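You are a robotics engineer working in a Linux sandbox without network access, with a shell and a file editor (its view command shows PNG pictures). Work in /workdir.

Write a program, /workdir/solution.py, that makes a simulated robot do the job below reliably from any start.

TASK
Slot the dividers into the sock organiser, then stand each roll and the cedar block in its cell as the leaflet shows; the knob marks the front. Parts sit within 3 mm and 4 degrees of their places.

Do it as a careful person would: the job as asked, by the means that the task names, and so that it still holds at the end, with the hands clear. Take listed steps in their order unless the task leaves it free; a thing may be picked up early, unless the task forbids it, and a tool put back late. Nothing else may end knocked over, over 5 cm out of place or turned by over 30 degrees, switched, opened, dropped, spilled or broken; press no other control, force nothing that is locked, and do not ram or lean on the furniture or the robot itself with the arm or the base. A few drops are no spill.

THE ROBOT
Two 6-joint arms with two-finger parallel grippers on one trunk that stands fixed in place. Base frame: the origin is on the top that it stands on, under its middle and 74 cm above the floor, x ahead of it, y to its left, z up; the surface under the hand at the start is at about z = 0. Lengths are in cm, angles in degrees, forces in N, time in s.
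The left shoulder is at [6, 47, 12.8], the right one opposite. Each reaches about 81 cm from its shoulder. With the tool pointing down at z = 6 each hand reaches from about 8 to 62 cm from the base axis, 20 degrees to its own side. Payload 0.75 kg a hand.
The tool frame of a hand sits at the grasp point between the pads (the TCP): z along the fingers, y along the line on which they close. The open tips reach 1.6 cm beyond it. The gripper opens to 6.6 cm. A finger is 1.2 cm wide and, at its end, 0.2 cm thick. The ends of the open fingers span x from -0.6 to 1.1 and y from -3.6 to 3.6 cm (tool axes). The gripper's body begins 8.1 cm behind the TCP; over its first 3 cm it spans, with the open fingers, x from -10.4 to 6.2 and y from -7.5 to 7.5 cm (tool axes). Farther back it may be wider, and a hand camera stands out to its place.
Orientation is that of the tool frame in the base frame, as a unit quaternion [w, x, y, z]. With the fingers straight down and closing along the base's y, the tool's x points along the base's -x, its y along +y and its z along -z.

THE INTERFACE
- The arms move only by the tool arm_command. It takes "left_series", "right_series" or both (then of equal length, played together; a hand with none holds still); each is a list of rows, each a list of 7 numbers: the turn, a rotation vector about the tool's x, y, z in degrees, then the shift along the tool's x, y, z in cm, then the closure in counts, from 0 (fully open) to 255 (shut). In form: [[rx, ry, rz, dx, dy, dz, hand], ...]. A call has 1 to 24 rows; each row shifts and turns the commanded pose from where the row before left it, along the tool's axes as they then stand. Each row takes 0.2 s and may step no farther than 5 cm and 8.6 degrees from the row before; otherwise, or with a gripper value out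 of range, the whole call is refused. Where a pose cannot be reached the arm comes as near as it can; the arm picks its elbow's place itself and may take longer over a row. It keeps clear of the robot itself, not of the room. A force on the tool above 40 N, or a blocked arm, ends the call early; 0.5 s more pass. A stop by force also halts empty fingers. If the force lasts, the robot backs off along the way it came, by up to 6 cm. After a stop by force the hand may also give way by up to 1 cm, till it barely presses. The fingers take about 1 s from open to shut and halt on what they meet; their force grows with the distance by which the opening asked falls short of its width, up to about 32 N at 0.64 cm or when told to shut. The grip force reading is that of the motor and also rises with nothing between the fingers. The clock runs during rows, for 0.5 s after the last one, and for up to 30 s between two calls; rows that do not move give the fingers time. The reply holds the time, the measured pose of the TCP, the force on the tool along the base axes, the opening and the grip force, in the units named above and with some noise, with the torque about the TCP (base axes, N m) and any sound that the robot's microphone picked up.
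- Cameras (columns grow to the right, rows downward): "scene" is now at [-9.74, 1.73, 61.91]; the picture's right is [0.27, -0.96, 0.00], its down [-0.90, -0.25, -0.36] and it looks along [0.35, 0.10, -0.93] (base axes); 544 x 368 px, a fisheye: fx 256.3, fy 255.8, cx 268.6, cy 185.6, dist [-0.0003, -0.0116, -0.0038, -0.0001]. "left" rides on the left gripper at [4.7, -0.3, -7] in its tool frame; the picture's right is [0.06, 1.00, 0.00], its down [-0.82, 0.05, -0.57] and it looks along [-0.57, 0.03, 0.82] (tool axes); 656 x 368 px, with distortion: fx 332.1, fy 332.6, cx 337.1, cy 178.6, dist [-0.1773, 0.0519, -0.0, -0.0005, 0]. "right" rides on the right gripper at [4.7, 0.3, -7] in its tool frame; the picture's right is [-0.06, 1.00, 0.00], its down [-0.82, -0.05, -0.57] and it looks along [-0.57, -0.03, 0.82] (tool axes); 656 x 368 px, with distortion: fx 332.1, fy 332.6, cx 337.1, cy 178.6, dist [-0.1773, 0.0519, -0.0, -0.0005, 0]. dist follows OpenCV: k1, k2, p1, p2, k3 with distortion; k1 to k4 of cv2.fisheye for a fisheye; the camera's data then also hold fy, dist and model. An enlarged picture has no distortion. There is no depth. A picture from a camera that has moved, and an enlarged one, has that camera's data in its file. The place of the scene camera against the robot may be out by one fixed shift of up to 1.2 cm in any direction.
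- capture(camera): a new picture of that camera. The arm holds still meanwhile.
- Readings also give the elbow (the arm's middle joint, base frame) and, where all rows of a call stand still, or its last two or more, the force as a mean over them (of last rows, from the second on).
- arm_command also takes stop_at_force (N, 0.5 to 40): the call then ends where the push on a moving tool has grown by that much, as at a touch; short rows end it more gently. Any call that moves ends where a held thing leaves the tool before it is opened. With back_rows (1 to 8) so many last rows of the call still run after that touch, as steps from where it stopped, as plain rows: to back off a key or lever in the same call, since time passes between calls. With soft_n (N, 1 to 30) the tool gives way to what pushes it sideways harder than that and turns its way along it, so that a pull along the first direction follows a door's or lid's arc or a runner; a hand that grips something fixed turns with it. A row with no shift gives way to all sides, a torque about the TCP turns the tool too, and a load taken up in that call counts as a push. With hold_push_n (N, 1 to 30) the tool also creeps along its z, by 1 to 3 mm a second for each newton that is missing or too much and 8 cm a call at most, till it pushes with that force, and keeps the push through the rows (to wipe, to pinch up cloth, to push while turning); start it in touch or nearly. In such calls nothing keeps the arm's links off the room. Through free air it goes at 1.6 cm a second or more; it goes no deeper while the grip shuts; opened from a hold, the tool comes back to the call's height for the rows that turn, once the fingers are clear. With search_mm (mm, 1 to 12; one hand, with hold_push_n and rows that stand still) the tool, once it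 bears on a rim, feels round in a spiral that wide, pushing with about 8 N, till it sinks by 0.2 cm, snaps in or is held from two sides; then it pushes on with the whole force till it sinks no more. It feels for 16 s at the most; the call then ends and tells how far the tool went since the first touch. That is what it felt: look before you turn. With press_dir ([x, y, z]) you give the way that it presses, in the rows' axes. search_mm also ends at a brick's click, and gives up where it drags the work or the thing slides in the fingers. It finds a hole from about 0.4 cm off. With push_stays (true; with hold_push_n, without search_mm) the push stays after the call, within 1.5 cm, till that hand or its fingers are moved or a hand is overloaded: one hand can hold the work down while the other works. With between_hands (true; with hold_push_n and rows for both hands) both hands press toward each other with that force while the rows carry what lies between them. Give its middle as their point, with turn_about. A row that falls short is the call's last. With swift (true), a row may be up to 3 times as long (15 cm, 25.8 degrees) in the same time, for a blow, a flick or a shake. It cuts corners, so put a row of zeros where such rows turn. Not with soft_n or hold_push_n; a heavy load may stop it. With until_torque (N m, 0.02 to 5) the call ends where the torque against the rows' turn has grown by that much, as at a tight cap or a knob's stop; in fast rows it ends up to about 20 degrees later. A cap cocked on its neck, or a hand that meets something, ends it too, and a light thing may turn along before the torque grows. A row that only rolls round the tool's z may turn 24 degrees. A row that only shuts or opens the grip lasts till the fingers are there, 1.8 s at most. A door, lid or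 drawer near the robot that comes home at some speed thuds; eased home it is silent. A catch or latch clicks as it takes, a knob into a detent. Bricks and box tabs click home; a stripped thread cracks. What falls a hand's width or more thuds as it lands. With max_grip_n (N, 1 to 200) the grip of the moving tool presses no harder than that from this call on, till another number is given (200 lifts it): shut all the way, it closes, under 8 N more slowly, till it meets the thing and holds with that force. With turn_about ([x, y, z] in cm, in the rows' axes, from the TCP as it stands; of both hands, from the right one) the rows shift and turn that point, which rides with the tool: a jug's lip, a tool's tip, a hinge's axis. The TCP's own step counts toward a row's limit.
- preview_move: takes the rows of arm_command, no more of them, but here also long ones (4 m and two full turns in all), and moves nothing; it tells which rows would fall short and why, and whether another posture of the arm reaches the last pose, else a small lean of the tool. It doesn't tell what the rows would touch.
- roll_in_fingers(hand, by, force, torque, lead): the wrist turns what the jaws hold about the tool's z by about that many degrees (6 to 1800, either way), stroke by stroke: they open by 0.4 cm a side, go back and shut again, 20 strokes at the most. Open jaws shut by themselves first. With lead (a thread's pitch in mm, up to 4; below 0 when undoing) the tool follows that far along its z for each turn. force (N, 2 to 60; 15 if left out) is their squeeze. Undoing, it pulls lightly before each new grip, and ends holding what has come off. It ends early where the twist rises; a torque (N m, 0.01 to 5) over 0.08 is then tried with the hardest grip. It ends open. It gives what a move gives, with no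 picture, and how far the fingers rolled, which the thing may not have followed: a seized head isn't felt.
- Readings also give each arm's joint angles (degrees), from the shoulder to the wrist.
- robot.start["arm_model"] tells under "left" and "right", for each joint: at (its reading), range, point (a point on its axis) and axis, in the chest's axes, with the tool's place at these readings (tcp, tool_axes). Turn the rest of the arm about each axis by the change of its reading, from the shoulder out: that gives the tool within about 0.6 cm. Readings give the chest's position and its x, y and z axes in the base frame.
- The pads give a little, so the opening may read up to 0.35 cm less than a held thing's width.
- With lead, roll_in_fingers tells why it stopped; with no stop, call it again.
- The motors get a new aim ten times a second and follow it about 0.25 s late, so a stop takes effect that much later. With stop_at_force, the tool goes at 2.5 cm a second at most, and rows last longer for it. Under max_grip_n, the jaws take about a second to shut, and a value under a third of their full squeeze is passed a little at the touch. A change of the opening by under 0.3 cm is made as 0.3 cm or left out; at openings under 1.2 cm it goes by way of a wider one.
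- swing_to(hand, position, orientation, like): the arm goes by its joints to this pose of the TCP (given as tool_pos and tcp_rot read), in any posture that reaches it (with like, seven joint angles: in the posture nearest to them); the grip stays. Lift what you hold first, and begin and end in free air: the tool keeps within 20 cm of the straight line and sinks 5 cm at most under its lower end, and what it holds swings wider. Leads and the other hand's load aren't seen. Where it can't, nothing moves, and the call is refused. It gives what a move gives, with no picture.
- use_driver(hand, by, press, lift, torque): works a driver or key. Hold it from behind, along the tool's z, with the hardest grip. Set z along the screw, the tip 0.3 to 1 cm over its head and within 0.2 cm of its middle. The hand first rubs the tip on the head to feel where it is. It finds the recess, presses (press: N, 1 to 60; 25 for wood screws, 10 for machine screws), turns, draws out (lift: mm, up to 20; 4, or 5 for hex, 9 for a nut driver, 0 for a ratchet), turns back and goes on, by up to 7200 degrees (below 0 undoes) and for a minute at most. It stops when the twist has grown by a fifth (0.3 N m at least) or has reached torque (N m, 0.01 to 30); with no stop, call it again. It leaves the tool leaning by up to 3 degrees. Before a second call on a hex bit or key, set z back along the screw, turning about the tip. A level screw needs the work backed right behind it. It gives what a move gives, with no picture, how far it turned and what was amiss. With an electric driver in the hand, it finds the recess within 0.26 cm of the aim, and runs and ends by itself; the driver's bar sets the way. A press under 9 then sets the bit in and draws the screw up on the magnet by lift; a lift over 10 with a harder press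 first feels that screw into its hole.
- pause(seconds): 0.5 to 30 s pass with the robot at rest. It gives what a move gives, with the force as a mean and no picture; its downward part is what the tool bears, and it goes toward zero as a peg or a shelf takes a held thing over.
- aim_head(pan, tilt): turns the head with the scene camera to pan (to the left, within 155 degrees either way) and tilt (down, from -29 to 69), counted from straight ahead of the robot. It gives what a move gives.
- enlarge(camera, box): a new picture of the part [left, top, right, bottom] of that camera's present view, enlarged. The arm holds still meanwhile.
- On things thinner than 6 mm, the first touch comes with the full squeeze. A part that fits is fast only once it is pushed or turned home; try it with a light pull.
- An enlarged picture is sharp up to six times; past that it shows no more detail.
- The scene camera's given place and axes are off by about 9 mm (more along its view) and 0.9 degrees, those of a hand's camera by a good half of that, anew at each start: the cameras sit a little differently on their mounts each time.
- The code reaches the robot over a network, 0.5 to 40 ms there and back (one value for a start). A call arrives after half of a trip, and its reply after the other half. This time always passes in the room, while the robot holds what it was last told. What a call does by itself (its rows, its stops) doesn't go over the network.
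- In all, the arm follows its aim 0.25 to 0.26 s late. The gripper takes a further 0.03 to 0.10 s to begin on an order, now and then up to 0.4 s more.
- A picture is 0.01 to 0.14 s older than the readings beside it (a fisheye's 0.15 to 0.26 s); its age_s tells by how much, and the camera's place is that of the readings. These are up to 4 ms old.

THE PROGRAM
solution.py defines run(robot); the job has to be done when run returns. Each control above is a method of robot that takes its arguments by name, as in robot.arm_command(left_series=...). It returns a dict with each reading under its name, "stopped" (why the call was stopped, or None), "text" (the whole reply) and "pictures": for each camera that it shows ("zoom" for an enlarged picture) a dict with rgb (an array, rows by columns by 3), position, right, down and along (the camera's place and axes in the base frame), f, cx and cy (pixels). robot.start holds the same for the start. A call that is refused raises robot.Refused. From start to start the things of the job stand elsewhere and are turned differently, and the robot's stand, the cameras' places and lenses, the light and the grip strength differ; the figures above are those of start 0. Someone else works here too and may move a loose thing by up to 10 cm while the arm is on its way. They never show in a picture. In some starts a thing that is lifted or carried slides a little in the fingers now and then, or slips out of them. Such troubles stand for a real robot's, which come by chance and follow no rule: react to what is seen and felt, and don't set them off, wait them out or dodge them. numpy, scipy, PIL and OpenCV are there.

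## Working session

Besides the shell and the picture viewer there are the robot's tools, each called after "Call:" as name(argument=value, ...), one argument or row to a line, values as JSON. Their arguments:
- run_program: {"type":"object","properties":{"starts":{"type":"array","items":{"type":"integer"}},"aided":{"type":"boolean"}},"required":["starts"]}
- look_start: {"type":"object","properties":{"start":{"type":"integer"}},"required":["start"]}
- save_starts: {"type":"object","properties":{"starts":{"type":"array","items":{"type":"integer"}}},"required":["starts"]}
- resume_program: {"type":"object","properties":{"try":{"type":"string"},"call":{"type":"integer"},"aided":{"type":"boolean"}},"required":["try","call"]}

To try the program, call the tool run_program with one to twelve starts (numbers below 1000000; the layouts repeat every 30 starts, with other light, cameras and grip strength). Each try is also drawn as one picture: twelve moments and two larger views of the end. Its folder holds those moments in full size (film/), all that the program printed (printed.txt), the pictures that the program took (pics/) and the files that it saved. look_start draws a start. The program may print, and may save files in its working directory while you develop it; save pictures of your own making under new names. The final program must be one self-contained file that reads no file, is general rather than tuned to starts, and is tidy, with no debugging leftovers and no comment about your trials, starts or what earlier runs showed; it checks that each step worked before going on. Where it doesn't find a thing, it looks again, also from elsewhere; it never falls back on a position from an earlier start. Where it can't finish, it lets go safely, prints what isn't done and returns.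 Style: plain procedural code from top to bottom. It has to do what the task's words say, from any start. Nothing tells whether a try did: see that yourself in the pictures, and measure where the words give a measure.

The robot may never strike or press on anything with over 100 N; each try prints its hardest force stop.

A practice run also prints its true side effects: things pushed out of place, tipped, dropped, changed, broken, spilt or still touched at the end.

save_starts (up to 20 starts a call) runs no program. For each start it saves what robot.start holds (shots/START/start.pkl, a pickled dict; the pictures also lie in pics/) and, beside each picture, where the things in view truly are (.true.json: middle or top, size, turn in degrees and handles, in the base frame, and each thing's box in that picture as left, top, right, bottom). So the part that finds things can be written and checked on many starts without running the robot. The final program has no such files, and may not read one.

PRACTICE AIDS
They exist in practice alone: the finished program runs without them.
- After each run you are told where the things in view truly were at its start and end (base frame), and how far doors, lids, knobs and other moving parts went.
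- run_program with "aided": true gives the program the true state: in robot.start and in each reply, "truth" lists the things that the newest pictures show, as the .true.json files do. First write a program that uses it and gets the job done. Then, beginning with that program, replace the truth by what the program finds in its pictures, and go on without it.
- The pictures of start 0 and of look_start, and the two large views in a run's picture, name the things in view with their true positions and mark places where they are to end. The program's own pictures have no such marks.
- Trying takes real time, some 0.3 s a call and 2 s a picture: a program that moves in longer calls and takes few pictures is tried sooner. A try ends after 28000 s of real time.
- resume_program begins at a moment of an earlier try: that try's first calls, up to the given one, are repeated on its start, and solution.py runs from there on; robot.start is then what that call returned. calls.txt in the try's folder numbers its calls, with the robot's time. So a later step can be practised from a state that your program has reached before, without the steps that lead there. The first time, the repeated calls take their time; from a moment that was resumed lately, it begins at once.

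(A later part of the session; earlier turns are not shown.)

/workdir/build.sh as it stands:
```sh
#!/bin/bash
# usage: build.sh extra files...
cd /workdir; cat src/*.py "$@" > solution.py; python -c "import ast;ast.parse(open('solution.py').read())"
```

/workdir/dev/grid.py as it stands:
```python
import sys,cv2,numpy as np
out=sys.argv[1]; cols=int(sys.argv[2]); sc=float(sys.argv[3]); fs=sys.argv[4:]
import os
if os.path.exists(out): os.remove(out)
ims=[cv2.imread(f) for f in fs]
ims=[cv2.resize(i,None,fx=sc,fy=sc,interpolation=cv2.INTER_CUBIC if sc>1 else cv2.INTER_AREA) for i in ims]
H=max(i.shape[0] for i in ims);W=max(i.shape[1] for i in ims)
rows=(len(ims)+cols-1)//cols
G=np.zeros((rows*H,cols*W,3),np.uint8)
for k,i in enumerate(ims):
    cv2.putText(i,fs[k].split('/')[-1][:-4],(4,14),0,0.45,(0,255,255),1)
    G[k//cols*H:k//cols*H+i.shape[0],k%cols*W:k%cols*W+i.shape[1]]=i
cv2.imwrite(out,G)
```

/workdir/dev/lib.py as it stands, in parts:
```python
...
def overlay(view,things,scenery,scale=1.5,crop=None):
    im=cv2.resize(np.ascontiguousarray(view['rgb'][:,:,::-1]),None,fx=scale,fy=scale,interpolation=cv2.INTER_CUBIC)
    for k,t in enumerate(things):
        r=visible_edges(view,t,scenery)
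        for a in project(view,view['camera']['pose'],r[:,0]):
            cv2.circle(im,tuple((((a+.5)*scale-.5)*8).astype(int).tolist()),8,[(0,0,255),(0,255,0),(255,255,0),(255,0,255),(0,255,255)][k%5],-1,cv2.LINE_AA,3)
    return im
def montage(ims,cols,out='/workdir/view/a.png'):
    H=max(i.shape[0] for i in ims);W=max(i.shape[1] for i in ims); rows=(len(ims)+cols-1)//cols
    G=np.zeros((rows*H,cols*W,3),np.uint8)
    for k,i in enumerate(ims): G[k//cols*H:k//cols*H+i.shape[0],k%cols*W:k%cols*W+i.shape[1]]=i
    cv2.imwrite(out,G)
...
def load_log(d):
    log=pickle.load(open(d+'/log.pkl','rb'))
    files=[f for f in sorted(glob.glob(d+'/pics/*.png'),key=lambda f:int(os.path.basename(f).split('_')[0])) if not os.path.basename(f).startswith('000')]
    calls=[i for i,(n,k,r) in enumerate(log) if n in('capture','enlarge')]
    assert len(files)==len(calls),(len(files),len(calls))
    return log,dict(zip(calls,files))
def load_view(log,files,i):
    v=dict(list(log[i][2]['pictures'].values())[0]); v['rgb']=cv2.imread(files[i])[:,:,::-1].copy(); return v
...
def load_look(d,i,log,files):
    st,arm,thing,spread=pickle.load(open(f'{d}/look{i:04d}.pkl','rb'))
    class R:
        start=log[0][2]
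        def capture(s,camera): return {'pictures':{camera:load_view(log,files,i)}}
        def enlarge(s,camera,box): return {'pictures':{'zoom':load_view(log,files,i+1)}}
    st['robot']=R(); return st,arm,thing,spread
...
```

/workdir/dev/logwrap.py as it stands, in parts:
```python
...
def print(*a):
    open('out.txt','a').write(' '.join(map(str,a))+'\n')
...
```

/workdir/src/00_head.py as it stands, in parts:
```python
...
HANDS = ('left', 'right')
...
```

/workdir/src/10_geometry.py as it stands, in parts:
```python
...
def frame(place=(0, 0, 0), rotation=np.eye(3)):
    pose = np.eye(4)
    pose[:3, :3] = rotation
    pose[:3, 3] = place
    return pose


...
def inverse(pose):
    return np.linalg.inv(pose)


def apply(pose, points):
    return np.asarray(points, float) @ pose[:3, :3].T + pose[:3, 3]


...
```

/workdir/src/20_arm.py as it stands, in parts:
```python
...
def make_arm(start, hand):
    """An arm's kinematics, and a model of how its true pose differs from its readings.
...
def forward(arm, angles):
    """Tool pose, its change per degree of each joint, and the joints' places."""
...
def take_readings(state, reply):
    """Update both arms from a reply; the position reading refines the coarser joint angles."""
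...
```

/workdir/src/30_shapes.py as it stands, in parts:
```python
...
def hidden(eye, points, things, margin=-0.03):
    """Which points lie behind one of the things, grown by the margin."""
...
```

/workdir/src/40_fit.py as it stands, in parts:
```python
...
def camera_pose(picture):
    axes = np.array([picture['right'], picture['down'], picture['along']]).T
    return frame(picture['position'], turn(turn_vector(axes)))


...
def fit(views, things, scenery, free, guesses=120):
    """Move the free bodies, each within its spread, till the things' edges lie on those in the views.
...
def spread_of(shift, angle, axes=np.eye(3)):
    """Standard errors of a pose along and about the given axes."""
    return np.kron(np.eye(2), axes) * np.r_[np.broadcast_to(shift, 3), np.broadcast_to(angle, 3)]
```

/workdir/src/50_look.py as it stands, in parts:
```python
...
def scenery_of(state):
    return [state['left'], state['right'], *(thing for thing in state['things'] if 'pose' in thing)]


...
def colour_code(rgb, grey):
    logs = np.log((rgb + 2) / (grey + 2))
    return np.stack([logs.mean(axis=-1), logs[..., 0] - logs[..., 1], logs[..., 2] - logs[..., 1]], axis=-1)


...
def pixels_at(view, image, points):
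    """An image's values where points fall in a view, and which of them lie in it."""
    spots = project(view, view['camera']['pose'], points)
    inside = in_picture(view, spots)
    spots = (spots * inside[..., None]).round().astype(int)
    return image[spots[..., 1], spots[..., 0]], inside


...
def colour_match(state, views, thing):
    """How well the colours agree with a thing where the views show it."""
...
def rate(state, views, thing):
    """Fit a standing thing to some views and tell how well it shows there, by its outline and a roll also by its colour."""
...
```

View /tmp/g.png

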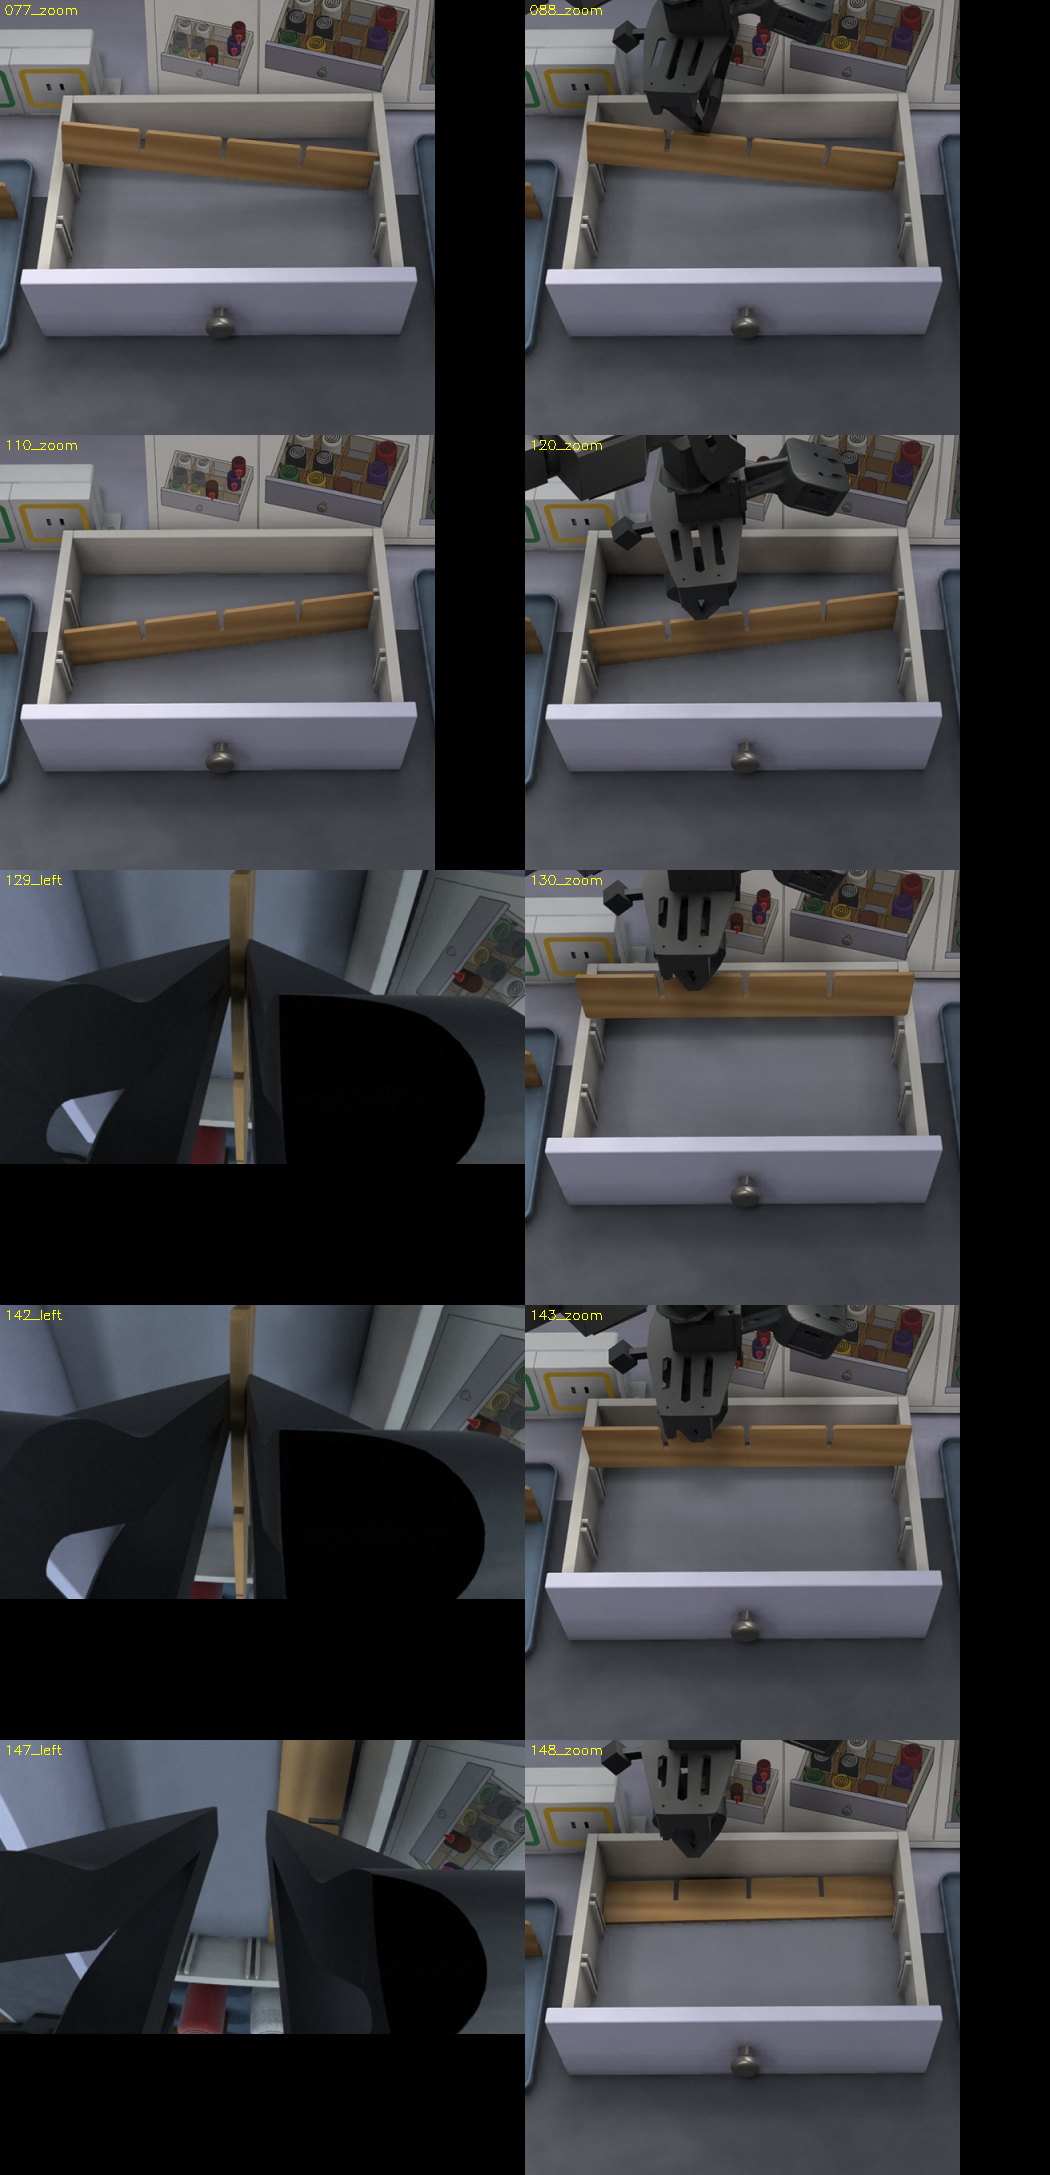

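```bash
cd /workdir && cp solution.py old/solution_029.py && ./build.sh dev/logwrap.py dev/hooks.py && cat dev/logwrap.py dev/lib.py
```

```text
import pickle, time
np.set_printoptions(precision=2,suppress=True,linewidth=200)
class Log:
    def __init__(s,robot): s.robot=robot; s.log=[('start',{},robot.start)]; s.start=robot.start; s.Refused=robot.Refused
    def __getattr__(s,n):
        def f(**k):
            r=getattr(s.robot,n)(**k); s.log.append((n,k,{**r,'pictures':{c:{a:b for a,b in p.items() if a!='rgb'} for c,p in r.get('pictures',{}).items()}}))
            if r.get('stopped'): print('STOP',len(s.log)-1,r['stopped'])
            if 'sound' in r.get('text','') or 'thud' in r.get('text',''): print('SOUND',len(s.log)-1,[l for l in r['text'].split('\n') if 'sound' in l or 'thud' in l])
            return r
        return f
    def save(s): pickle.dump(s.log,open('log.pkl','wb'))
_p=print
def print(*a):
    open('out.txt','a').write(' '.join(map(str,a))+'\n')
_run=run
def run(robot):
    robot=Log(robot); t0=time.process_time(); t1=time.time()
    try: _run(robot)
    finally: robot.save(); print('cpu',round(time.process_time()-t0),'wall',round(time.time()-t1))
def describe(p):
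    g=p['grip']; return f"{p['arm']['name'][0]} c{p['cost']:.1f} al{apply(g,TIP)[0]:.1f} ti{np.degrees(np.arctan2(g[0,2],-g[2,2])):.0f} yaw{yaw_of(p['start']):.0f}>{yaw_of(p['goal']):.0f} {p['start'][:2,3].round()}>{p['goal'][:2,3].round()}"
import glob,pickle,time,sys,os
for _f in sorted(glob.glob('/workdir/src/*.py')): exec(compile(open(_f).read(),_f,'exec'))
np.set_printoptions(precision=2,suppress=True,linewidth=220)
def overlay(view,things,scenery,scale=1.5,crop=None):
    im=cv2.resize(np.ascontiguousarray(view['rgb'][:,:,::-1]),None,fx=scale,fy=scale,interpolation=cv2.INTER_CUBIC)
    for k,t in enumerate(things):
        r=visible_edges(view,t,scenery)
        for a in project(view,view['camera']['pose'],r[:,0]):
            cv2.circle(im,tuple((((a+.5)*scale-.5)*8).astype(int).tolist()),8,[(0,0,255),(0,255,0),(255,255,0),(255,0,255),(0,255,255)][k%5],-1,cv2.LINE_AA,3)
    return im
def montage(ims,cols,out='/workdir/view/a.png'):
    H=max(i.shape[0] for i in ims);W=max(i.shape[1] for i in ims); rows=(len(ims)+cols-1)//cols
    G=np.zeros((rows*H,cols*W,3),np.uint8)
    for k,i in enumerate(ims): G[k//cols*H:k//cols*H+i.shape[0],k%cols*W:k%cols*W+i.shape[1]]=i
    cv2.imwrite(out,G)
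def read_pose(r,h):
    w,x,y,z=r[h+'_tcp_rot']; return frame(r[h+'_tool_pos'],Rotation.from_quat([x,y,z,w]).as_matrix())
if os.path.exists('/workdir/view/a.png'): os.remove('/workdir/view/a.png')
def load_log(d):
    log=pickle.load(open(d+'/log.pkl','rb'))
    files=[f for f in sorted(glob.glob(d+'/pics/*.png'),key=lambda f:int(os.path.basename(f).split('_')[0])) if not os.path.basename(f).startswith('000')]
    calls=[i for i,(n,k,r) in enumerate(log) if n in('capture','enlarge')]
    assert len(files)==len(calls),(len(files),len(calls))
    return log,dict(zip(calls,files))
def load_view(log,files,i):
    v=dict(list(log[i][2]['pictures'].values())[0]); v['rgb']=cv2.imread(files[i])[:,:,::-1].copy(); return v
class Fake:
    def __init__(s,d,at=0):
        s.all,s.files=load_log(d); s.start=s.all[0][2]; s.at=at; s.log=s.all[:1]
    def __getattr__(s,n):
        def f(**k):
            s.at+=1
            while s.all[s.at][0]!=n: s.at+=1
            r=dict(s.all[s.at][2]); s.log=s.all[:s.at+1]
            if s.at in s.files: r['pictures']={list(r['pictures'])[0]:load_view(s.all,s.files,s.at)}
            return r
        return f
def fresh(robot):
    organiser = {'kind': 'organiser', 'shape': organiser_shape()}
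    dividers = [{'kind': 'long', 'shape': divider_shape(27.8, SHORT_SLOTS, 1), 'place': place} for place in slots_of('long')]
    dividers += [{'kind': 'short', 'shape': divider_shape(19.8, LONG_SLOTS, -1), 'place': place} for place in slots_of('short')]
    rolls = [{'kind': kind, 'shape': roll_shape(kind)} for kind in CONTENTS]
    return {'robot': robot, 'eye': {'correction': np.eye(4)}, 'organiser': organiser, 'things': [organiser, *dividers, *rolls],
             **{hand: make_arm(robot.start, hand) for hand in HANDS}}
def load_look(d,i,log,files):
    st,arm,thing,spread=pickle.load(open(f'{d}/look{i:04d}.pkl','rb'))
    class R:
        start=log[0][2]
        def capture(s,camera): return {'pictures':{camera:load_view(log,files,i)}}
        def enlarge(s,camera,box): return {'pictures':{'zoom':load_view(log,files,i+1)}}
    st['robot']=R(); return st,arm,thing,spread
def true_err(log,i,st,thing):
    mine=inverse(st['organiser']['pose'])@thing['pose']
    T=log[i+1][2]['truth']+log[i][2]['truth']
    o=next(t for _,_,r in log[:i+2][::-1] for t in r.get('truth',[]) if t['name']=='sock organiser')
    O=level(*o['centre'][:2],0,o['yaw']+90)@level(1.175,0,0)
    t=min(T,key=lambda t:np.linalg.norm(apply(inverse(O),t['centre'])-mine[:3,3])+(t['name']=='sock organiser')*9)
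    return mine[:3,3]-apply(inverse(O),t['centre']),t['tilt'],o['yaw']
```

Call:
run_program(
  starts=[103,100],
  aided=true,
)

```text
start 103: the program ran to its end; ended at 345 s after 192 calls; force stops 0; side effects: none; picture: runs/030_start103/film.png
truly, at the start (base frame, cm): sock organiser middle [36.5, 2.0, 4.4], turned -90.0 degrees; long divider middle [43.0, 35.0, 2.9], turned -90.0 degrees; long divider middle [39.0, 35.0, 2.9], turned -90.0 degrees; short divider middle [35.0, 35.0, 2.9], turned -90.0 degrees; short divider middle [31.0, 35.0, 2.9], turned -90.0 degrees; short divider middle [27.0, 35.0, 2.9], turned -90.0 degrees; sock roll middle [35.5, -37.2, 4.0], turned -90.0 degrees; sock roll middle [43.7, -20.8, 4.0], turned -90.0 degrees; sock roll middle [27.3, -29.0, 4.0], turned -90.0 degrees; sock roll middle [43.7, -37.2, 4.0], turned -90.0 degrees; sock roll middle [43.7, -29.0, 4.0], turned -90.0 degrees; sock roll middle [27.3, -37.2, 4.0], turned -90.0 degrees; rolled tie middle [35.5, -20.8, 4.2], turned -90.0 degrees; rolled tie middle [27.3, -20.8, 4.2], turned -90.0 degrees; cedar block middle [35.5, -29.0, 3.9], turned -90.0 degrees; sock tray middle [35.5, -29.0, 0.6], turned -90.0 degrees
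truly, at the end (base frame, cm): sock organiser middle [36.5, 2.0, 4.4], turned -90.0 degrees; long divider middle [37.8, 2.0, 1.0], turned -90.0 degrees; long divider middle [38.5, 35.0, 2.9], turned -90.0 degrees; short divider middle [34.5, 35.0, 2.9], turned -90.0 degrees; short divider middle [30.5, 35.0, 2.9], turned -90.0 degrees; short divider middle [26.5, 34.9, 2.9], turned -90.0 degrees; sock roll middle [35.5, -37.2, 4.0], turned -90.0 degrees; sock roll middle [43.7, -20.8, 4.0], turned -90.0 degrees; sock roll middle [27.3, -29.0, 4.0], turned -90.0 degrees; sock roll middle [43.7, -37.2, 4.0], turned -90.0 degrees; sock roll middle [43.7, -29.0, 4.0], turned -90.0 degrees; sock roll middle [27.3, -37.2, 4.0], turned -90.0 degrees; rolled tie middle [35.5, -20.8, 4.2], turned -90.0 degrees; rolled tie middle [27.3, -20.8, 4.2], turned -90.0 degrees; cedar block middle [35.5, -29.0, 3.9], turned -90.0 degrees; divider tray middle [34.5, 35.0, 1.0], turned -90.0 degrees
truly, parts that move: socket bar switch turns from -6 (shut) to 6 (open) degrees: -6 at the start, -6 to -6 on the way, -6 at the end

start 100: the program ran to its end; ended at 1175 s after 884 calls; force stops 0; side effects: none; picture: runs/030_start100/film.png
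truly, at the start (base frame, cm): sock organiser middle [31.5, 2.0, 4.4], turned -90.0 degrees; long divider middle [38.0, 35.0, 2.9], turned -90.0 degrees; long divider middle [34.0, 35.0, 2.9], turned -90.0 degrees; short divider middle [30.0, 35.0, 2.9], turned -90.0 degrees; short divider middle [26.0, 35.0, 2.9], turned -90.0 degrees; short divider middle [22.0, 35.0, 2.9], turned -90.0 degrees; sock roll middle [30.5, -37.2, 4.0], turned -90.0 degrees; sock roll middle [38.7, -20.8, 4.0], turned -90.0 degrees; sock roll middle [22.3, -29.0, 4.0], turned -90.0 degrees; sock roll middle [38.7, -37.2, 4.0], turned -90.0 degrees; sock roll middle [38.7, -29.0, 4.0], turned -90.0 degrees; sock roll middle [22.3, -37.2, 4.0], turned -90.0 degrees; rolled tie middle [30.5, -20.8, 4.2], turned -90.0 degrees; rolled tie middle [22.3, -20.8, 4.2], turned -90.0 degrees; cedar block middle [30.5, -29.0, 3.9], turned -90.0 degrees; sock tray middle [30.5, -29.0, 0.6], turned -90.0 degrees
truly, at the end (base frame, cm): sock organiser middle [31.5, 2.0, 4.4], turned -90.0 degrees; long divider middle [29.3, 2.0, 3.3], turned -90.0 degrees; long divider middle [36.0, 2.0, 3.3], turned -90.0 degrees; short divider middle [32.7, -5.0, 3.3], turned 180.0 degrees; short divider middle [32.6, 2.0, 3.3], turned 0.0 degrees; short divider middle [32.6, 9.0, 3.3], turned 180.0 degrees; sock roll middle [39.3, 5.5, 4.4], turned -90.0 degrees; sock roll middle [39.3, 12.5, 4.4], turned -60.0 degrees; sock roll middle [32.7, 12.5, 4.4], turned -15.0 degrees; sock roll middle [32.8, 5.5, 4.4], turned -60.0 degrees; sock roll middle [26.0, 12.6, 4.4], turned 15.0 degrees; sock roll middle [26.0, 5.5, 4.4], turned 45.0 degrees; rolled tie middle [39.5, -8.6, 4.6], turned -121.0 degrees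; rolled tie middle [32.7, -8.6, 4.6], turned -90.0 degrees; cedar block middle [26.0, -1.4, 4.3], turned -91.0 degrees; divider tray middle [30.2, 35.0, 1.0], turned -90.0 degrees
truly, parts that move: socket bar switch turns from -6 (shut) to 6 (open) degrees: -6 at the start, -6 to -6 on the way, -6 at the end
```

```bash
cd /workdir && grep -v '^  rate' runs/030_start103/out.txt | cut -c1-230 | head -50; python dev/sum2.py 030 14
```

```text
  fit@7 org:731/0.81 | org[-0.66  0.43  0.    0.    0.    0.23] cam[-0.13 -0.04  0.49  0.18  0.46 -0.04]
SURVEY 11 True lost []
  fit@17 rig:96/0.95 | cam[-0.35  0.87 -0.13  0.01 -0.05  0.02]
  fit@17 org:360/0.78 | rig[-1.58  0.78  0.11  1.81 -0.63 -0.23]
  fit@17 org:418/0.82 | rig[-0.05 -0.16 -0.01 -0.28 -0.24 -0.08]
  fit@25 lef:96/0.28 | cam[ 0.43 -0.29  0.42 -0.02 -0.06  0.  ]
  fit@25 org:348/0.76 | lef[ 0.37  0.31 -0.86  2.78 -3.2   1.5 ]
  fit@25 org:488/0.58 | lef[-0.63 -0.51 -0.19  0.18  0.27  0.02]
===== 27 long l c3.3 al-3.5 ti0 yaw-90>-90 [41. 35.]>[40.  2.]
  fit@31 lon:242/0.80 lon:289/0.67 sho:180/0.78 sho:205/0.75 | lef[-0.21 -0.08 -0.08  0.14 -0.49  0.12] lon[-0.01 -0.04  0.    0.    0.    0.06] lon[-0.04 -0.05  0.    0.    0.   -0.04]
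look 31 long est [ 5.22 32.98  2.9 ] lean 0.0 err [-0.1  -0.02  0.  ] tilt 0 sup 0.80 
  lowered 37 [-0.03 -0.03 -0.03  0.22 -0.14  0.23] [-0.7  0.6  3.3]
  fit@43 lon:68/0.01 | lon[-0.    0.01 -0.03  0.19 -0.01 -0.01]
  fit@43 lon:72/0.00 | lon[-0.    0.   -0.    0.02 -0.02 -0.01]
  fit@43 lon:75/0.01 | lon[-0.    0.   -0.    0.02 -0.01 -0.01]
  fit@43 lon:77/0.01 | lon[-0.    0.01 -0.05  0.71 -0.01 -0.01]
  fit@43 lon:77/0.02 | lon[-0.   -0.    0.02 -0.24 -0.03 -0.01]
  fit@43 lon:262/0.60 org:642/0.73 | lef[-0.28 -0.04 -0.12 -0.04 -0.12  0.03] lon[-0.39 -0.03 -0.65 -0.27  0.27 -0.09] org[-0. -0.  0.  0.  0. -0.]
look 43 long est [ 2.89 -0.29  9.3 ] lean 0.8 err [ 0.47  0.01 -0.6 ] tilt 0 sup 0.60 slid [ 0.01  0.52 -0.23]
  lowered 55 [ 0.02  0.01  0.36 -0.05 -0.25 -0.11] [ 4.  -2.2  9.9]
  fit@57 lon:74/0.02 | lon[-0.    0.02 -0.07  0.88 -0.02  0.  ]
  fit@57 lon:72/0.02 | lon[-0.   -0.02  0.07 -0.96 -0.03 -0.02]
  fit@57 lon:75/0.03 | lon[-0.   -0.    0.   -0.04 -0.02 -0.01]
  fit@57 lon:73/0.02 | lon[-0.   -0.01  0.03 -0.46 -0.02 -0.01]
  fit@57 lon:77/0.01 | lon[-0.   -0.    0.   -0.03 -0.01 -0.01]
  fit@57 lon:226/0.57 org:638/0.73 | lef[-0.04 -0.02  0.01  0.01 -0.09 -0.01] lon[-0.05 -0.04  0.01  0.12 -0.01 -0.02] org[0.01 0.   0.   0.   0.   0.01]
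look 57 long est [ 3.3  -0.02  7.75] lean 0.3 err [ 0.38 -0.02 -0.55] tilt 1 sup 0.57 slid [-0.01  0.    0.11]
  lowered 58 [ 0.02 -0.04  4.56 -0.36 -0.46 -0.17] [ 5.6 -6.4 16.4]
  fit@62 lon:299/0.23 org:740/0.69 | lef[-0.03 -0.01  0.    0.    0.04  0.04] lon[-0.46 -0.01  0.03  0.03 -0.13 -0.22] org[-0.01 -0.    0.    0.    0.   -0.  ]
LOOKFAIL 62 long est [3.33 0.   3.28] lean 0.0 err [ 0.41  0.1  -5.02] tilt 0 sup 0.23 
RESULT 62 it was not where it had been put False long est [3.33 0.   3.28] lean 0.0 err [ 0.41  0.1  -5.02] tilt 0
  fit@66 org:702/0.72 | org[-0. -0.  0.  0.  0. -0.]
SURVEY 70 True lost []
===== 70 long l c5.0 al-3.5 ti10 yaw-90>-90 [44.  2.]>[40.  2.]
  fit@75 lon:290/0.33 org:779/0.73 | lef[-0.02 -0.07  0.05 -0.05 -0.04  0.05] lon[ 0.01  0.01  0.    0.    0.   -0.  ] org[-0.  0.  0.  0.  0. -0.]
look 75 long est [ 7.33 -0.51  3.28] lean 0.0 err [ 4.4  -0.41 -5.02] tilt 0 sup 0.33 
  lowered 80 [-0.08 -0.    0.09 -0.14 -0.23 -0.05] [ 1.1 -1.   3.9]
RESULT 83 the fingers missed it False long est [ 7.33 -0.51  3.28] lean 0.0 err [ 7.2  -0.51  2.28] tilt 90
  fit@87 org:662/0.81 | org[ 0. -0.  0.  0.  0.  0.]
SURVEY 91 True lost ['long']
HAND_VIEW 91
HAND_VIEW 94
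HAND_VIEW 99
  fit@104 org:731/0.80 | org[-0. -0.  0.  0.  0. -0.]
SURVEY 108 True lost ['long']
HAND_VIEW 108
HAND_VIEW 111
HAND_VIEW 116
  fit@121 org:731/0.80 | org[ 0. -0.  0.  0.  0. -0.]
SURVEY 125 True lost ['long']
## 030_start100 ['Not done: a cedar block; it is not in its place.', 'cpu 129 wall 701'] [0.19 0.12 0.1  0.1 ] transfers 22
   272 white r al0.0 ti25 -> 31 None False white est [6.8  3.7  4.39] lean 0.1 err [-0.03  0.   -0.01] tilt 0
   SURVEY 688 True lost ['cedar']
   HAND_VIEW 688
   HAND_VIEW 691
   HAND_VIEW 696
   SURVEY 738 True lost ['cedar']
   HAND_VIEW 738
   HAND_VIEW 741
   HAND_VIEW 746
   SURVEY 786 True lost ['cedar']
   HAND_VIEW 786
   HAND_VIEW 789
   HAND_VIEW 794
   SURVEY 836 True lost ['cedar']
## 030_start103 ['Not done: a long divider; it was not found.', 'Not done: a long divider; it is not in its place.', 'Not done: a short divider; it is not in its place.'] [28.94 28.78 28.71 20.83] transfers 2
   LOOKFAIL 62 long est [3.33 0.   3.28] lean 0.0 err [ 0.41  0.1  -5.02] tilt 0 sup 0.23 
   27 long l al-3.5 ti0 -> 35 it was not where it had been put False long est [3.33 0.   3.28] lean 0.0 err [ 0.41  0.1  -5.02] tilt 0
   70 long l al-3.5 ti10 -> 13 the fingers missed it False long est [ 7.33 -0.51  3.28] lean 0.0 err [ 7.2  -0.51  2.28] tilt 90
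   SURVEY 91 True lost ['long']
   HAND_VIEW 91
   HAND_VIEW 94
   HAND_VIEW 99
   SURVEY 108 True lost ['long']
   HAND_VIEW 108
   HAND_VIEW 111
   HAND_VIEW 116
   SURVEY 125 True lost ['long']
   HAND_VIEW 125
   HAND_VIEW 128
```

```bash
cd /workdir && grep -h -E 'fit@[0-9]+ (lef|rig):' runs/0*/out.txt | sed -E 's/.*(lef|rig):[0-9]+\/([0-9.]+) \| cam\[(.*)\]/\1 \2 \3/' | awk '{printf "%s %s (%s %s %s)\n",$1,$2,$3,$4,$5}' | sort -k2 -n | head -24; grep -h -E 'fit@[0-9]+ (lef|rig):' runs/0*/out.txt | wc -l; P=runs/030_start103; ls $P/fit002*; python dev/grid.py /tmp/g.png 2 1.4 $P/pics/026_left.png $P/pics/030_left.png
```

```text
lef 0.28 (0.43 -0.29 0.42)
lef 0.78 (-0.12 -0.1 -0.39)
lef 0.83 (0.42 -0.17 -0.19)
rig 0.86 (-0.63 0.45 0.05)
lef 0.87 (0.31 0. 0.06)
rig 0.87 (-0.39 0.63 -0.41)
lef 0.88 (-0.33 0.25 -0.23)
lef 0.88 (0.45 0.63 0.95)
rig 0.88 (0.4 0.38 -0.2)
lef 0.89 (0.04 0.08 -0.32)
lef 0.89 (0.3 -0.37 0.43)
lef 0.89 (0.44 0.32 1.1)
rig 0.89 (-0.26 1.01 -0.28)
rig 0.89 (0.42 0.37 -0.13)
lef 0.90 (-0.34 0.25 -0.26)
lef 0.90 (0.45 -0.12 0.63)
lef 0.90 (0.92 -0.04 -0.22)
rig 0.90 (0.1 -0.19 0.01)
rig 0.90 (0.3 -0.05 -0.29)
lef 0.91 (-0.01 -0.55 -0.21)
lef 0.91 (0.27 -0.03 0.42)
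rig 0.91 (0.1 0.45 -0.33)
lef 0.92 (-0.18 0. 0.33)
lef 0.92 (-0.29 0.07 0.38)
80
runs/030_start103/fit0025_0.jpg
runs/030_start103/fit0025_1.jpg
```

View /tmp/g.png

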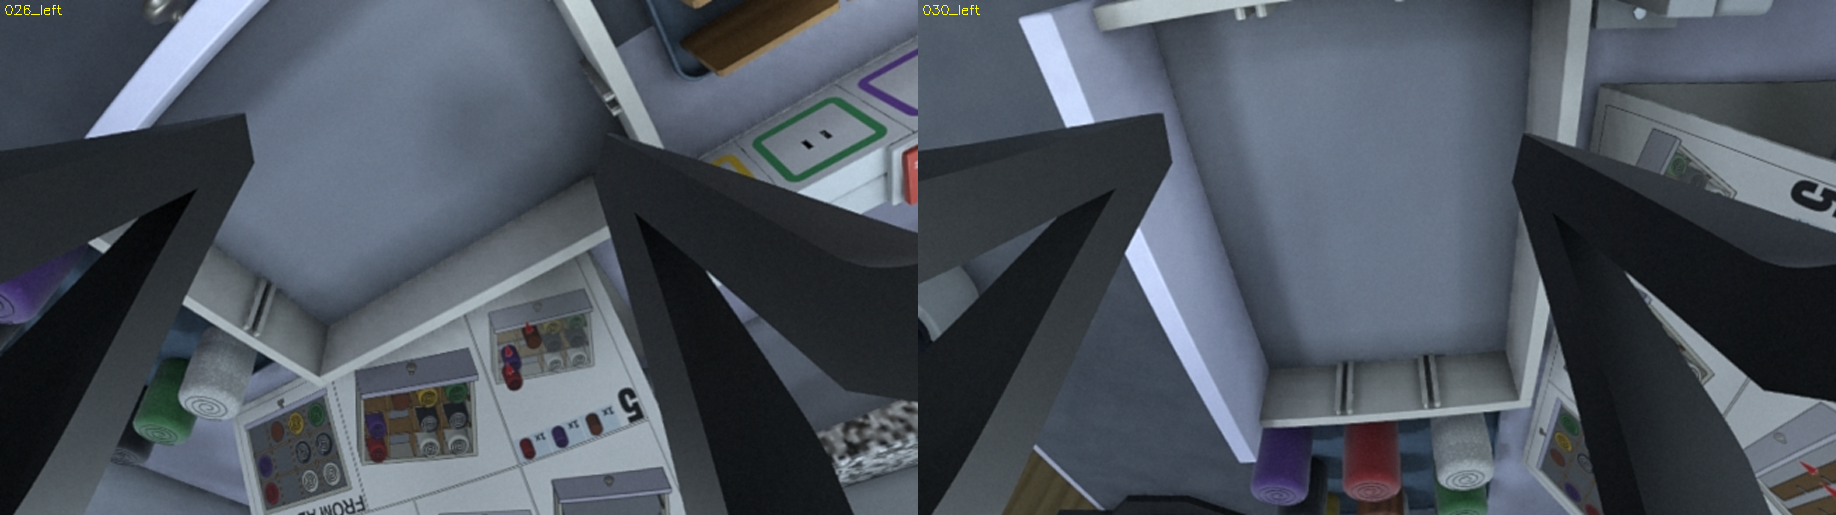

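```bash
cd /workdir && cat > dev/mount.py <<'EOF'
exec(open('dev/lib.py').read())
def setup(d,hand):
    log,files=load_log(d)
    caps=[i for i in files if log[i][0]=='capture' and log[i][1]['camera']==hand][:2]
    st={h:make_arm(log[0][2],h) for h in HANDS}
    arm=st[hand]; views=[]
    take_readings(st,log[caps[1]-1][2])
    for i in caps:
        v=load_view(log,files,i); v['camera']=arm['camera']; views.append(v)
    arm['camera']['pose']=arm['pose']@inverse(forward(arm,arm['angles'])[0])@camera_pose(views[-1])
    return arm,views
if __name__=='__main__':
    arm,views=setup('runs/030_start103','left'); cam=arm['camera']; p0=cam['pose'].copy(); ims=[overlay(views[1],[arm],[],1.2)]
    for sp,g in (((0.45,0.45,1),300),((0.45,0.45,1),1000),((0.7,0.7,1.3),600),((0.7,0.7,1.3),2000),((1,1,2),2000)):
        cam['pose']=p0.copy(); t=time.time()
        fit(views,[arm],[],[(cam,spread_of(sp,0.3,p0[:3,:3]))],g)
        print(sp,g,round(arm['support'],2),(inverse(p0)@cam['pose'])[:3,3],round(time.time()-t,1))
        ims.append(overlay(views[1],[arm],[],1.2))
    montage(ims,2)
EOF
python dev/mount.py
```

```text
(0.45, 0.45, 1) 300 0.28 [ 0.45  0.46 -0.17] 0.0
(0.45, 0.45, 1) 1000 0.84 [0.93 0.66 1.25] 0.1
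(0.7, 0.7, 1.3) 600 0.84 [0.94 0.66 1.25] 0.1
(0.7, 0.7, 1.3) 2000 0.83 [0.94 0.66 1.25] 0.2
(1, 1, 2) 2000 0.83 [0.94 0.66 1.25] 0.2
```

View /workdir/view/a.png

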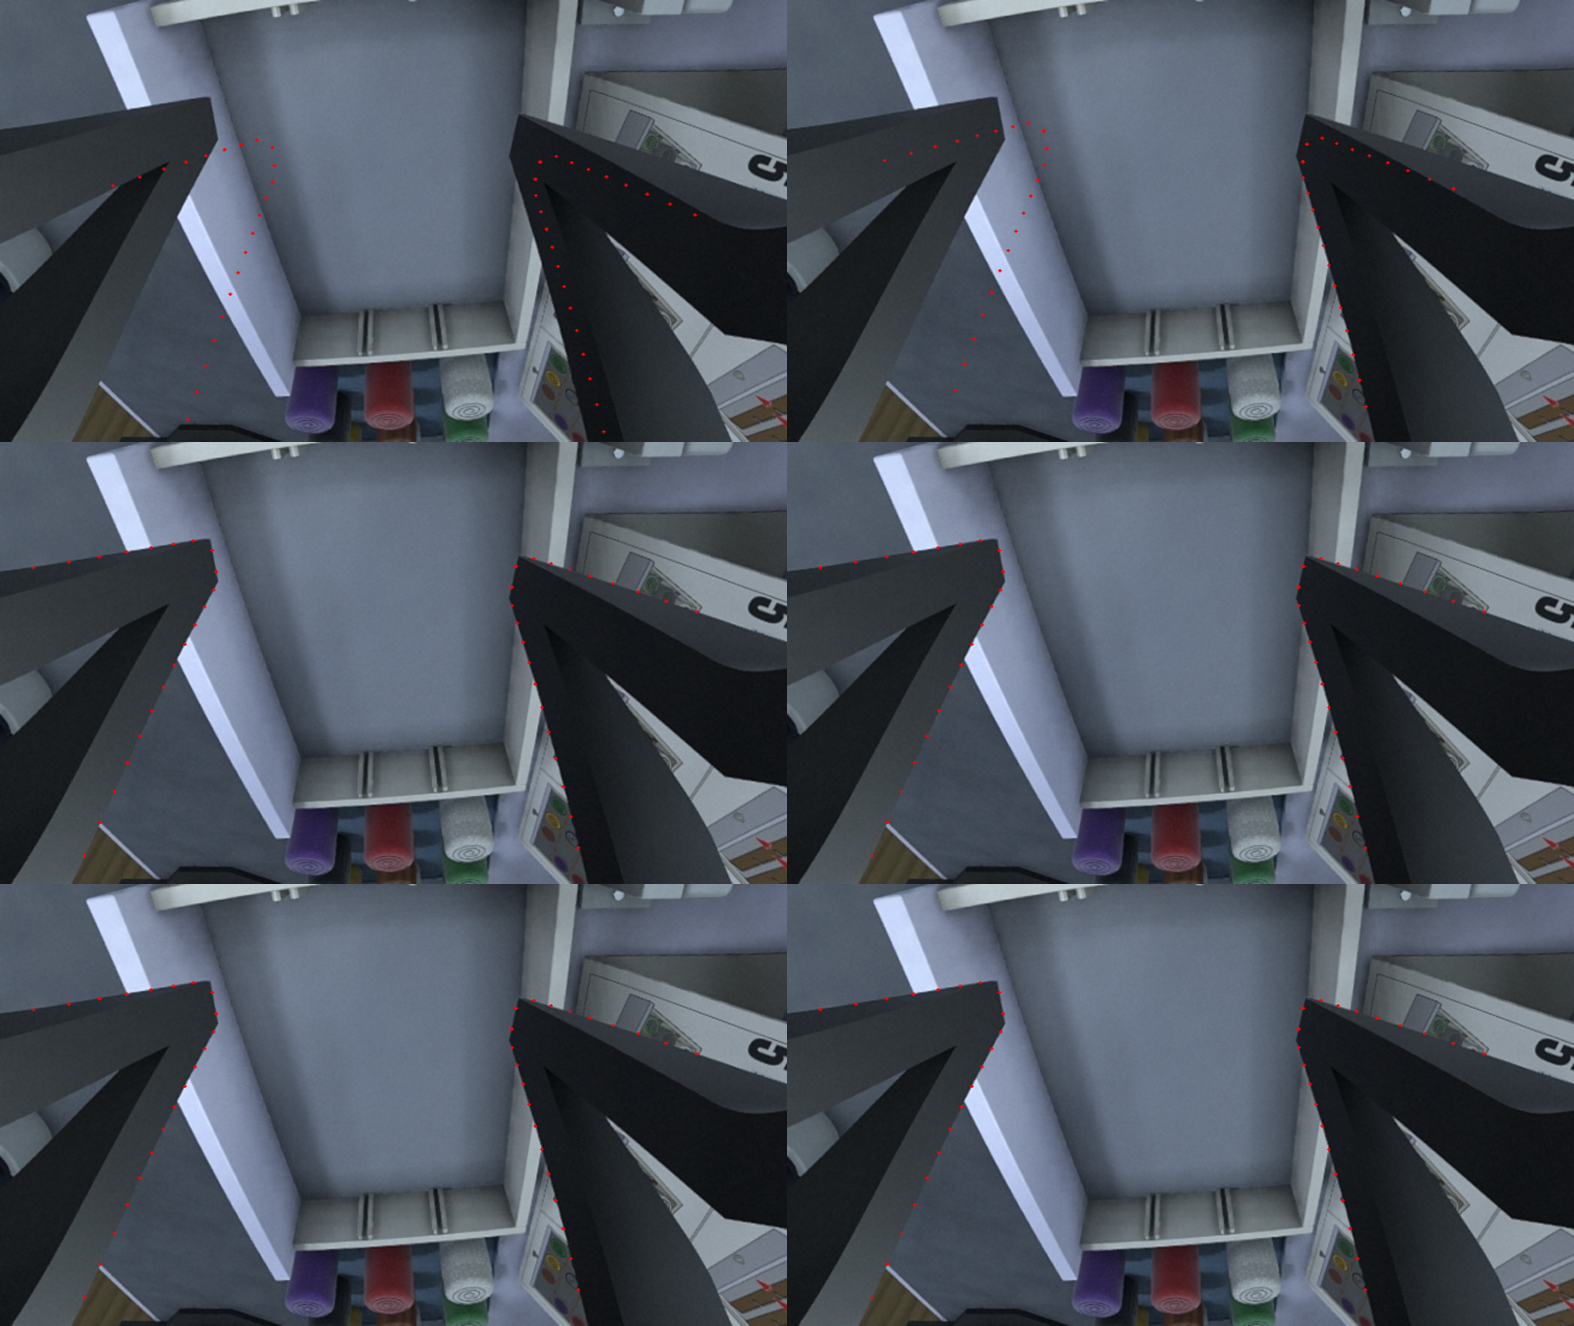

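```bash
cd /workdir && cat > dev/mount2.py <<'EOF'
__name__='x'
exec(open('dev/mount.py').read())
rng=np.random.default_rng(1); res={}
for d in sorted(glob.glob('runs/02[5678]_start*'))[::2]+['runs/030_start103']:
  for hand in HANDS:
    arm,views=setup(d,hand); cam=arm['camera']; p0=cam['pose'].copy()
    fit(views,[arm],[],[(cam,spread_of((.7,.7,1.3),0.3,p0[:3,:3]))],3000); good=cam['pose'].copy(); s0=arm['support']
    for k in range(4):
        off=rng.normal(size=3)*(0.45,0.45,0.8)*1.5
        for name,sp,g in (('old',(0.45,0.45,1),300),('new',(0.7,0.7,1.3),3000),('wide',(1,1,1.6),4000)):
            cam['pose']=good@frame(off)
            fit(views,[arm],[],[(cam,spread_of(sp,0.3,p0[:3,:3]))],g)
            e=np.linalg.norm(cam['pose'][:3,3]-good[:3,3]); res.setdefault(name,[]).append((e,arm['support'],*off))
for n,r in res.items():
    r=np.array(r); bad=r[:,0]>0.15; print(n,len(r),'bad',bad.sum(),'min good sup',r[~bad,1].min().round(2)); 
    if n!='old': print(r[bad])
EOF
python dev/mount2.py; grep -n -E 'rate cedar|SURVEY' runs/030_start100/out.txt | tail -32 | cut -c1-130
```

```text
old 120 bad 12 min good sup 0.85
new 120 bad 2 min good sup 0.85
[[ 2.64  0.37  1.03 -1.03 -2.96]
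 [ 1.28  0.66  0.18 -0.74  0.71]]
wide 120 bad 1 min good sup 0.4
[[ 0.2   0.57  0.18 -0.74  0.71]]
677:  rate cedar est [-6.59 -3.59  4.29] lean 0.0 err [ 0.08  0.01 -0.01] tilt 0 0.28
680:  rate cedar est [-6.41 -2.53  4.28] lean 0.0 err [ 0.27  1.07 -0.02] tilt 0 0.13
681:  rate cedar est [ -5.17 -10.56   4.28] lean 0.0 err [-5.2   0.04 -0.32] tilt 0 0.1
682:  rate cedar est [-6.59 -3.59  4.29] lean 0.0 err [ 0.09  0.01 -0.01] tilt 0 0.28
683:SURVEY 786 True lost ['cedar']
687:  rate cedar est [-5.52 -3.32  4.28] lean 0.0 err [ 1.15  0.28 -0.02] tilt 0 0.41
688:  rate cedar est [-6.78 -4.9   4.28] lean 0.0 err [-0.11 -1.3  -0.02] tilt 0 0.31
689:  rate cedar est [-7.14 -1.16  4.28] lean 0.0 err [-0.47  2.44 -0.02] tilt 0 0.2
690:  rate cedar est [-4.09 -1.63  4.28] lean 0.0 err [-0.71 -1.63  0.98] tilt 0 0.04
691:  rate cedar est [-7.89 -3.48  4.28] lean 0.0 err [-1.22  0.12 -0.02] tilt 0 0.2
692:  rate cedar est [-5.13 -6.79  4.28] lean 0.0 err [ 1.54 -3.19 -0.02] tilt 0 0.03
693:  rate cedar est [-6.7  -3.59  4.29] lean 0.0 err [-0.02  0.01 -0.01] tilt 0 0.65
729:  rate cedar est [-6.59 -3.55  4.29] lean 0.1 err [ 0.08 -0.05 -0.01] tilt 0 0.28
732:  rate cedar est [-6.4  -4.75  4.28] lean 0.0 err [ 0.28 -1.25 -0.02] tilt 0 0.16
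733:  rate cedar est [ -5.07 -10.6    4.28] lean 0.0 err [-5.09  0.   -0.32] tilt 0 0.11
734:  rate cedar est [-6.41 -2.52  4.28] lean 0.0 err [ 0.26  0.98 -0.02] tilt 0 0.12
735:  rate cedar est [-5.15 -6.82  4.28] lean 0.0 err [ 1.52 -3.32 -0.02] tilt 0 0.0
736:  rate cedar est [-6.59 -3.55  4.29] lean 0.1 err [ 0.09 -0.05 -0.01] tilt 0 0.28
737:SURVEY 836 True lost ['cedar']
741:  rate cedar est [-6.71 -3.55  4.28] lean 0.0 err [-0.04 -0.05 -0.02] tilt 0 0.61
742:  rate cedar est [-7.58 -4.88  4.28] lean 0.0 err [-0.91 -1.38 -0.02] tilt 0 0.29
743:  rate cedar est [-7.01 -1.02  4.28] lean 0.0 err [-0.33  2.48 -0.02] tilt 0 0.16
744:  rate cedar est [-5.15 -2.38  4.28] lean 0.0 err [ 1.52  1.12 -0.02] tilt 0 0.15
745:  rate cedar est [-5.39 -4.88  4.28] lean 0.0 err [ 1.28 -1.38 -0.02] tilt 0 0.36
746:  rate cedar est [-6.72 -3.56  4.29] lean 0.1 err [-0.04 -0.06 -0.01] tilt 0 0.6
782:  rate cedar est [-6.58 -3.41  4.29] lean 0.0 err [ 0.1  -0.01 -0.01] tilt 0 0.28
785:  rate cedar est [-6.39 -2.11  4.28] lean 0.0 err [ 0.28  1.29 -0.02] tilt 0 0.11
786:  rate cedar est [-6.41 -4.69  4.28] lean 0.0 err [ 0.27 -1.29 -0.02] tilt 0 0.09
787:  rate cedar est [-5.85 -6.41  4.28] lean 0.0 err [ 0.82 -3.01 -0.02] tilt 0 0.02
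788:  rate cedar est [ -4.95 -10.64   4.28] lean 0.0 err [-4.98 -0.04 -0.32] tilt 0 0.13
789:  rate cedar est [-6.57 -3.41  4.29] lean 0.0 err [ 0.1  -0.01 -0.01] tilt 0 0.28
790:SURVEY 885 True lost ['cedar']
```

```bash
cd /workdir && python - <<'EOF'
exec(open('dev/lib.py').read())
import re
# rates of things that are truly where estimated, placed (z>4.2), per kind
R={}
for f in glob.glob('runs/0[23][05-8]_start*/out.txt'):
    for l in open(f):
        m=re.match(r'  rate (\w+) est \[(.*?)\] lean [\d.]+ err \[(.*?)\] tilt \S+ (\S+)',l)
        if m:
            p=np.array(m[2].split(),float); e=np.array(m[3].split(),float)
            if abs(p[0])<10 and abs(p[1])<14 and np.linalg.norm(e)<0.3: R.setdefault(m[1],{}).setdefault(f,[]).append(float(m[4]))
for k,v in R.items():
    lo=sorted((min(x),f[5:-8]) for f,x in v.items()); print(k,lo[:5],np.median([a for a,_ in lo]))
EOF
ls runs/030_start100/pics | sort -n | tail -14 | grep png | tr '\n' ' '
```

```text
short [(0.58, '025_start26'), (0.58, '027_start38'), (0.58, '027_start39'), (0.59, '025_start5'), (0.59, '027_start30')] 0.62
white [(0.76, '025_start23'), (0.78, '025_start17'), (0.78, '025_start25'), (0.78, '025_start5'), (0.78, '026_start25')] 0.81
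black [(0.6, '027_start35'), (0.6, '027_start39'), (0.61, '025_start23'), (0.62, '025_start22'), (0.62, '025_start5')] 0.67
long [(0.28, '027_start32'), (0.57, '025_start23'), (0.57, '027_start35'), (0.58, '026_start25'), (0.58, '026_start29')] 0.6
yellow [(0.83, '025_start25'), (0.84, '026_start25'), (0.84, '027_start38'), (0.84, '027_start39'), (0.85, '025_start23')] 0.88
green [(0.58, '027_start35'), (0.78, '025_start22'), (0.78, '025_start25'), (0.78, '026_start25'), (0.79, '025_start23')] 0.81
cedar [(0.27, '030_start100'), (0.53, '028_start49'), (0.55, '027_start33'), (0.6, '025_start5'), (0.62, '027_start39')] 0.7
purple [(0.8, '025_start25'), (0.8, '026_start25'), (0.81, '025_start23'), (0.81, '027_start38'), (0.81, '027_start39')] 0.85
red [(0.88, '027_start35'), (0.89, '027_start38'), (0.89, '028_start32'), (0.9, '025_start23'), (0.9, '027_start39')] 0.92
932_zoom.png 935_scene.png 936_zoom.png 937_zoom.png 938_zoom.png 939_zoom.png 940_zoom.png 
```

```bash
cd /workdir && python - <<'EOF'
exec(open('dev/lib.py').read())
d='runs/030_start100'; log,files=load_log(d)
i=sorted(int(f[-8:-4]) for f in glob.glob(d+'/look*.pkl'))[-1]
st,arm,thing,sp=load_look(d,i,log,files)
for h in HANDS: take_readings(st,log[-1][2])
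ks=sorted(files)[-4:]; views=[]
for k in ks:
    v=load_view(log,files,k); v['camera']={'pose':st['eye']['correction']@camera_pose(v),'grey':st['eye']['grey']}; views.append(v)
print(thing['kind'],st['eye']['grey'])
print(rate(st,views,thing),thing['support'],thing['seen'],colour_match(st,views,thing))
v=views[0]; pr=apply(thing['pose'],thing['shape']['probes']); c,ins=pixels_at(v,cv2.blur(v['rgb'].astype(np.float32),(5,5)),pr)
print(c,colour_code(c,st['eye']['grey']),hidden(v['camera']['pose'][:3,3],pr,[o for o in scenery_of(st) if o is not thing],0.1))
montage([overlay(v,[thing],scenery_of(st),1.6)],1)
EOF
```

```text
Traceback (most recent call last):
  File "<stdin>", line 5, in <module>
  File "/workdir/src/20_arm.py", line 77, in take_readings
    angles = np.array(reply[hand + '_joint angles'], float)[JOINTS]
                      ~~~~~^^^^^^^^^^^^^^^^^^^^^^^^
KeyError: 'left_joint angles'
```

View /workdir/view/a.png

```text
The path /workdir/view/a.png does not exist. Please provide a valid path.
```

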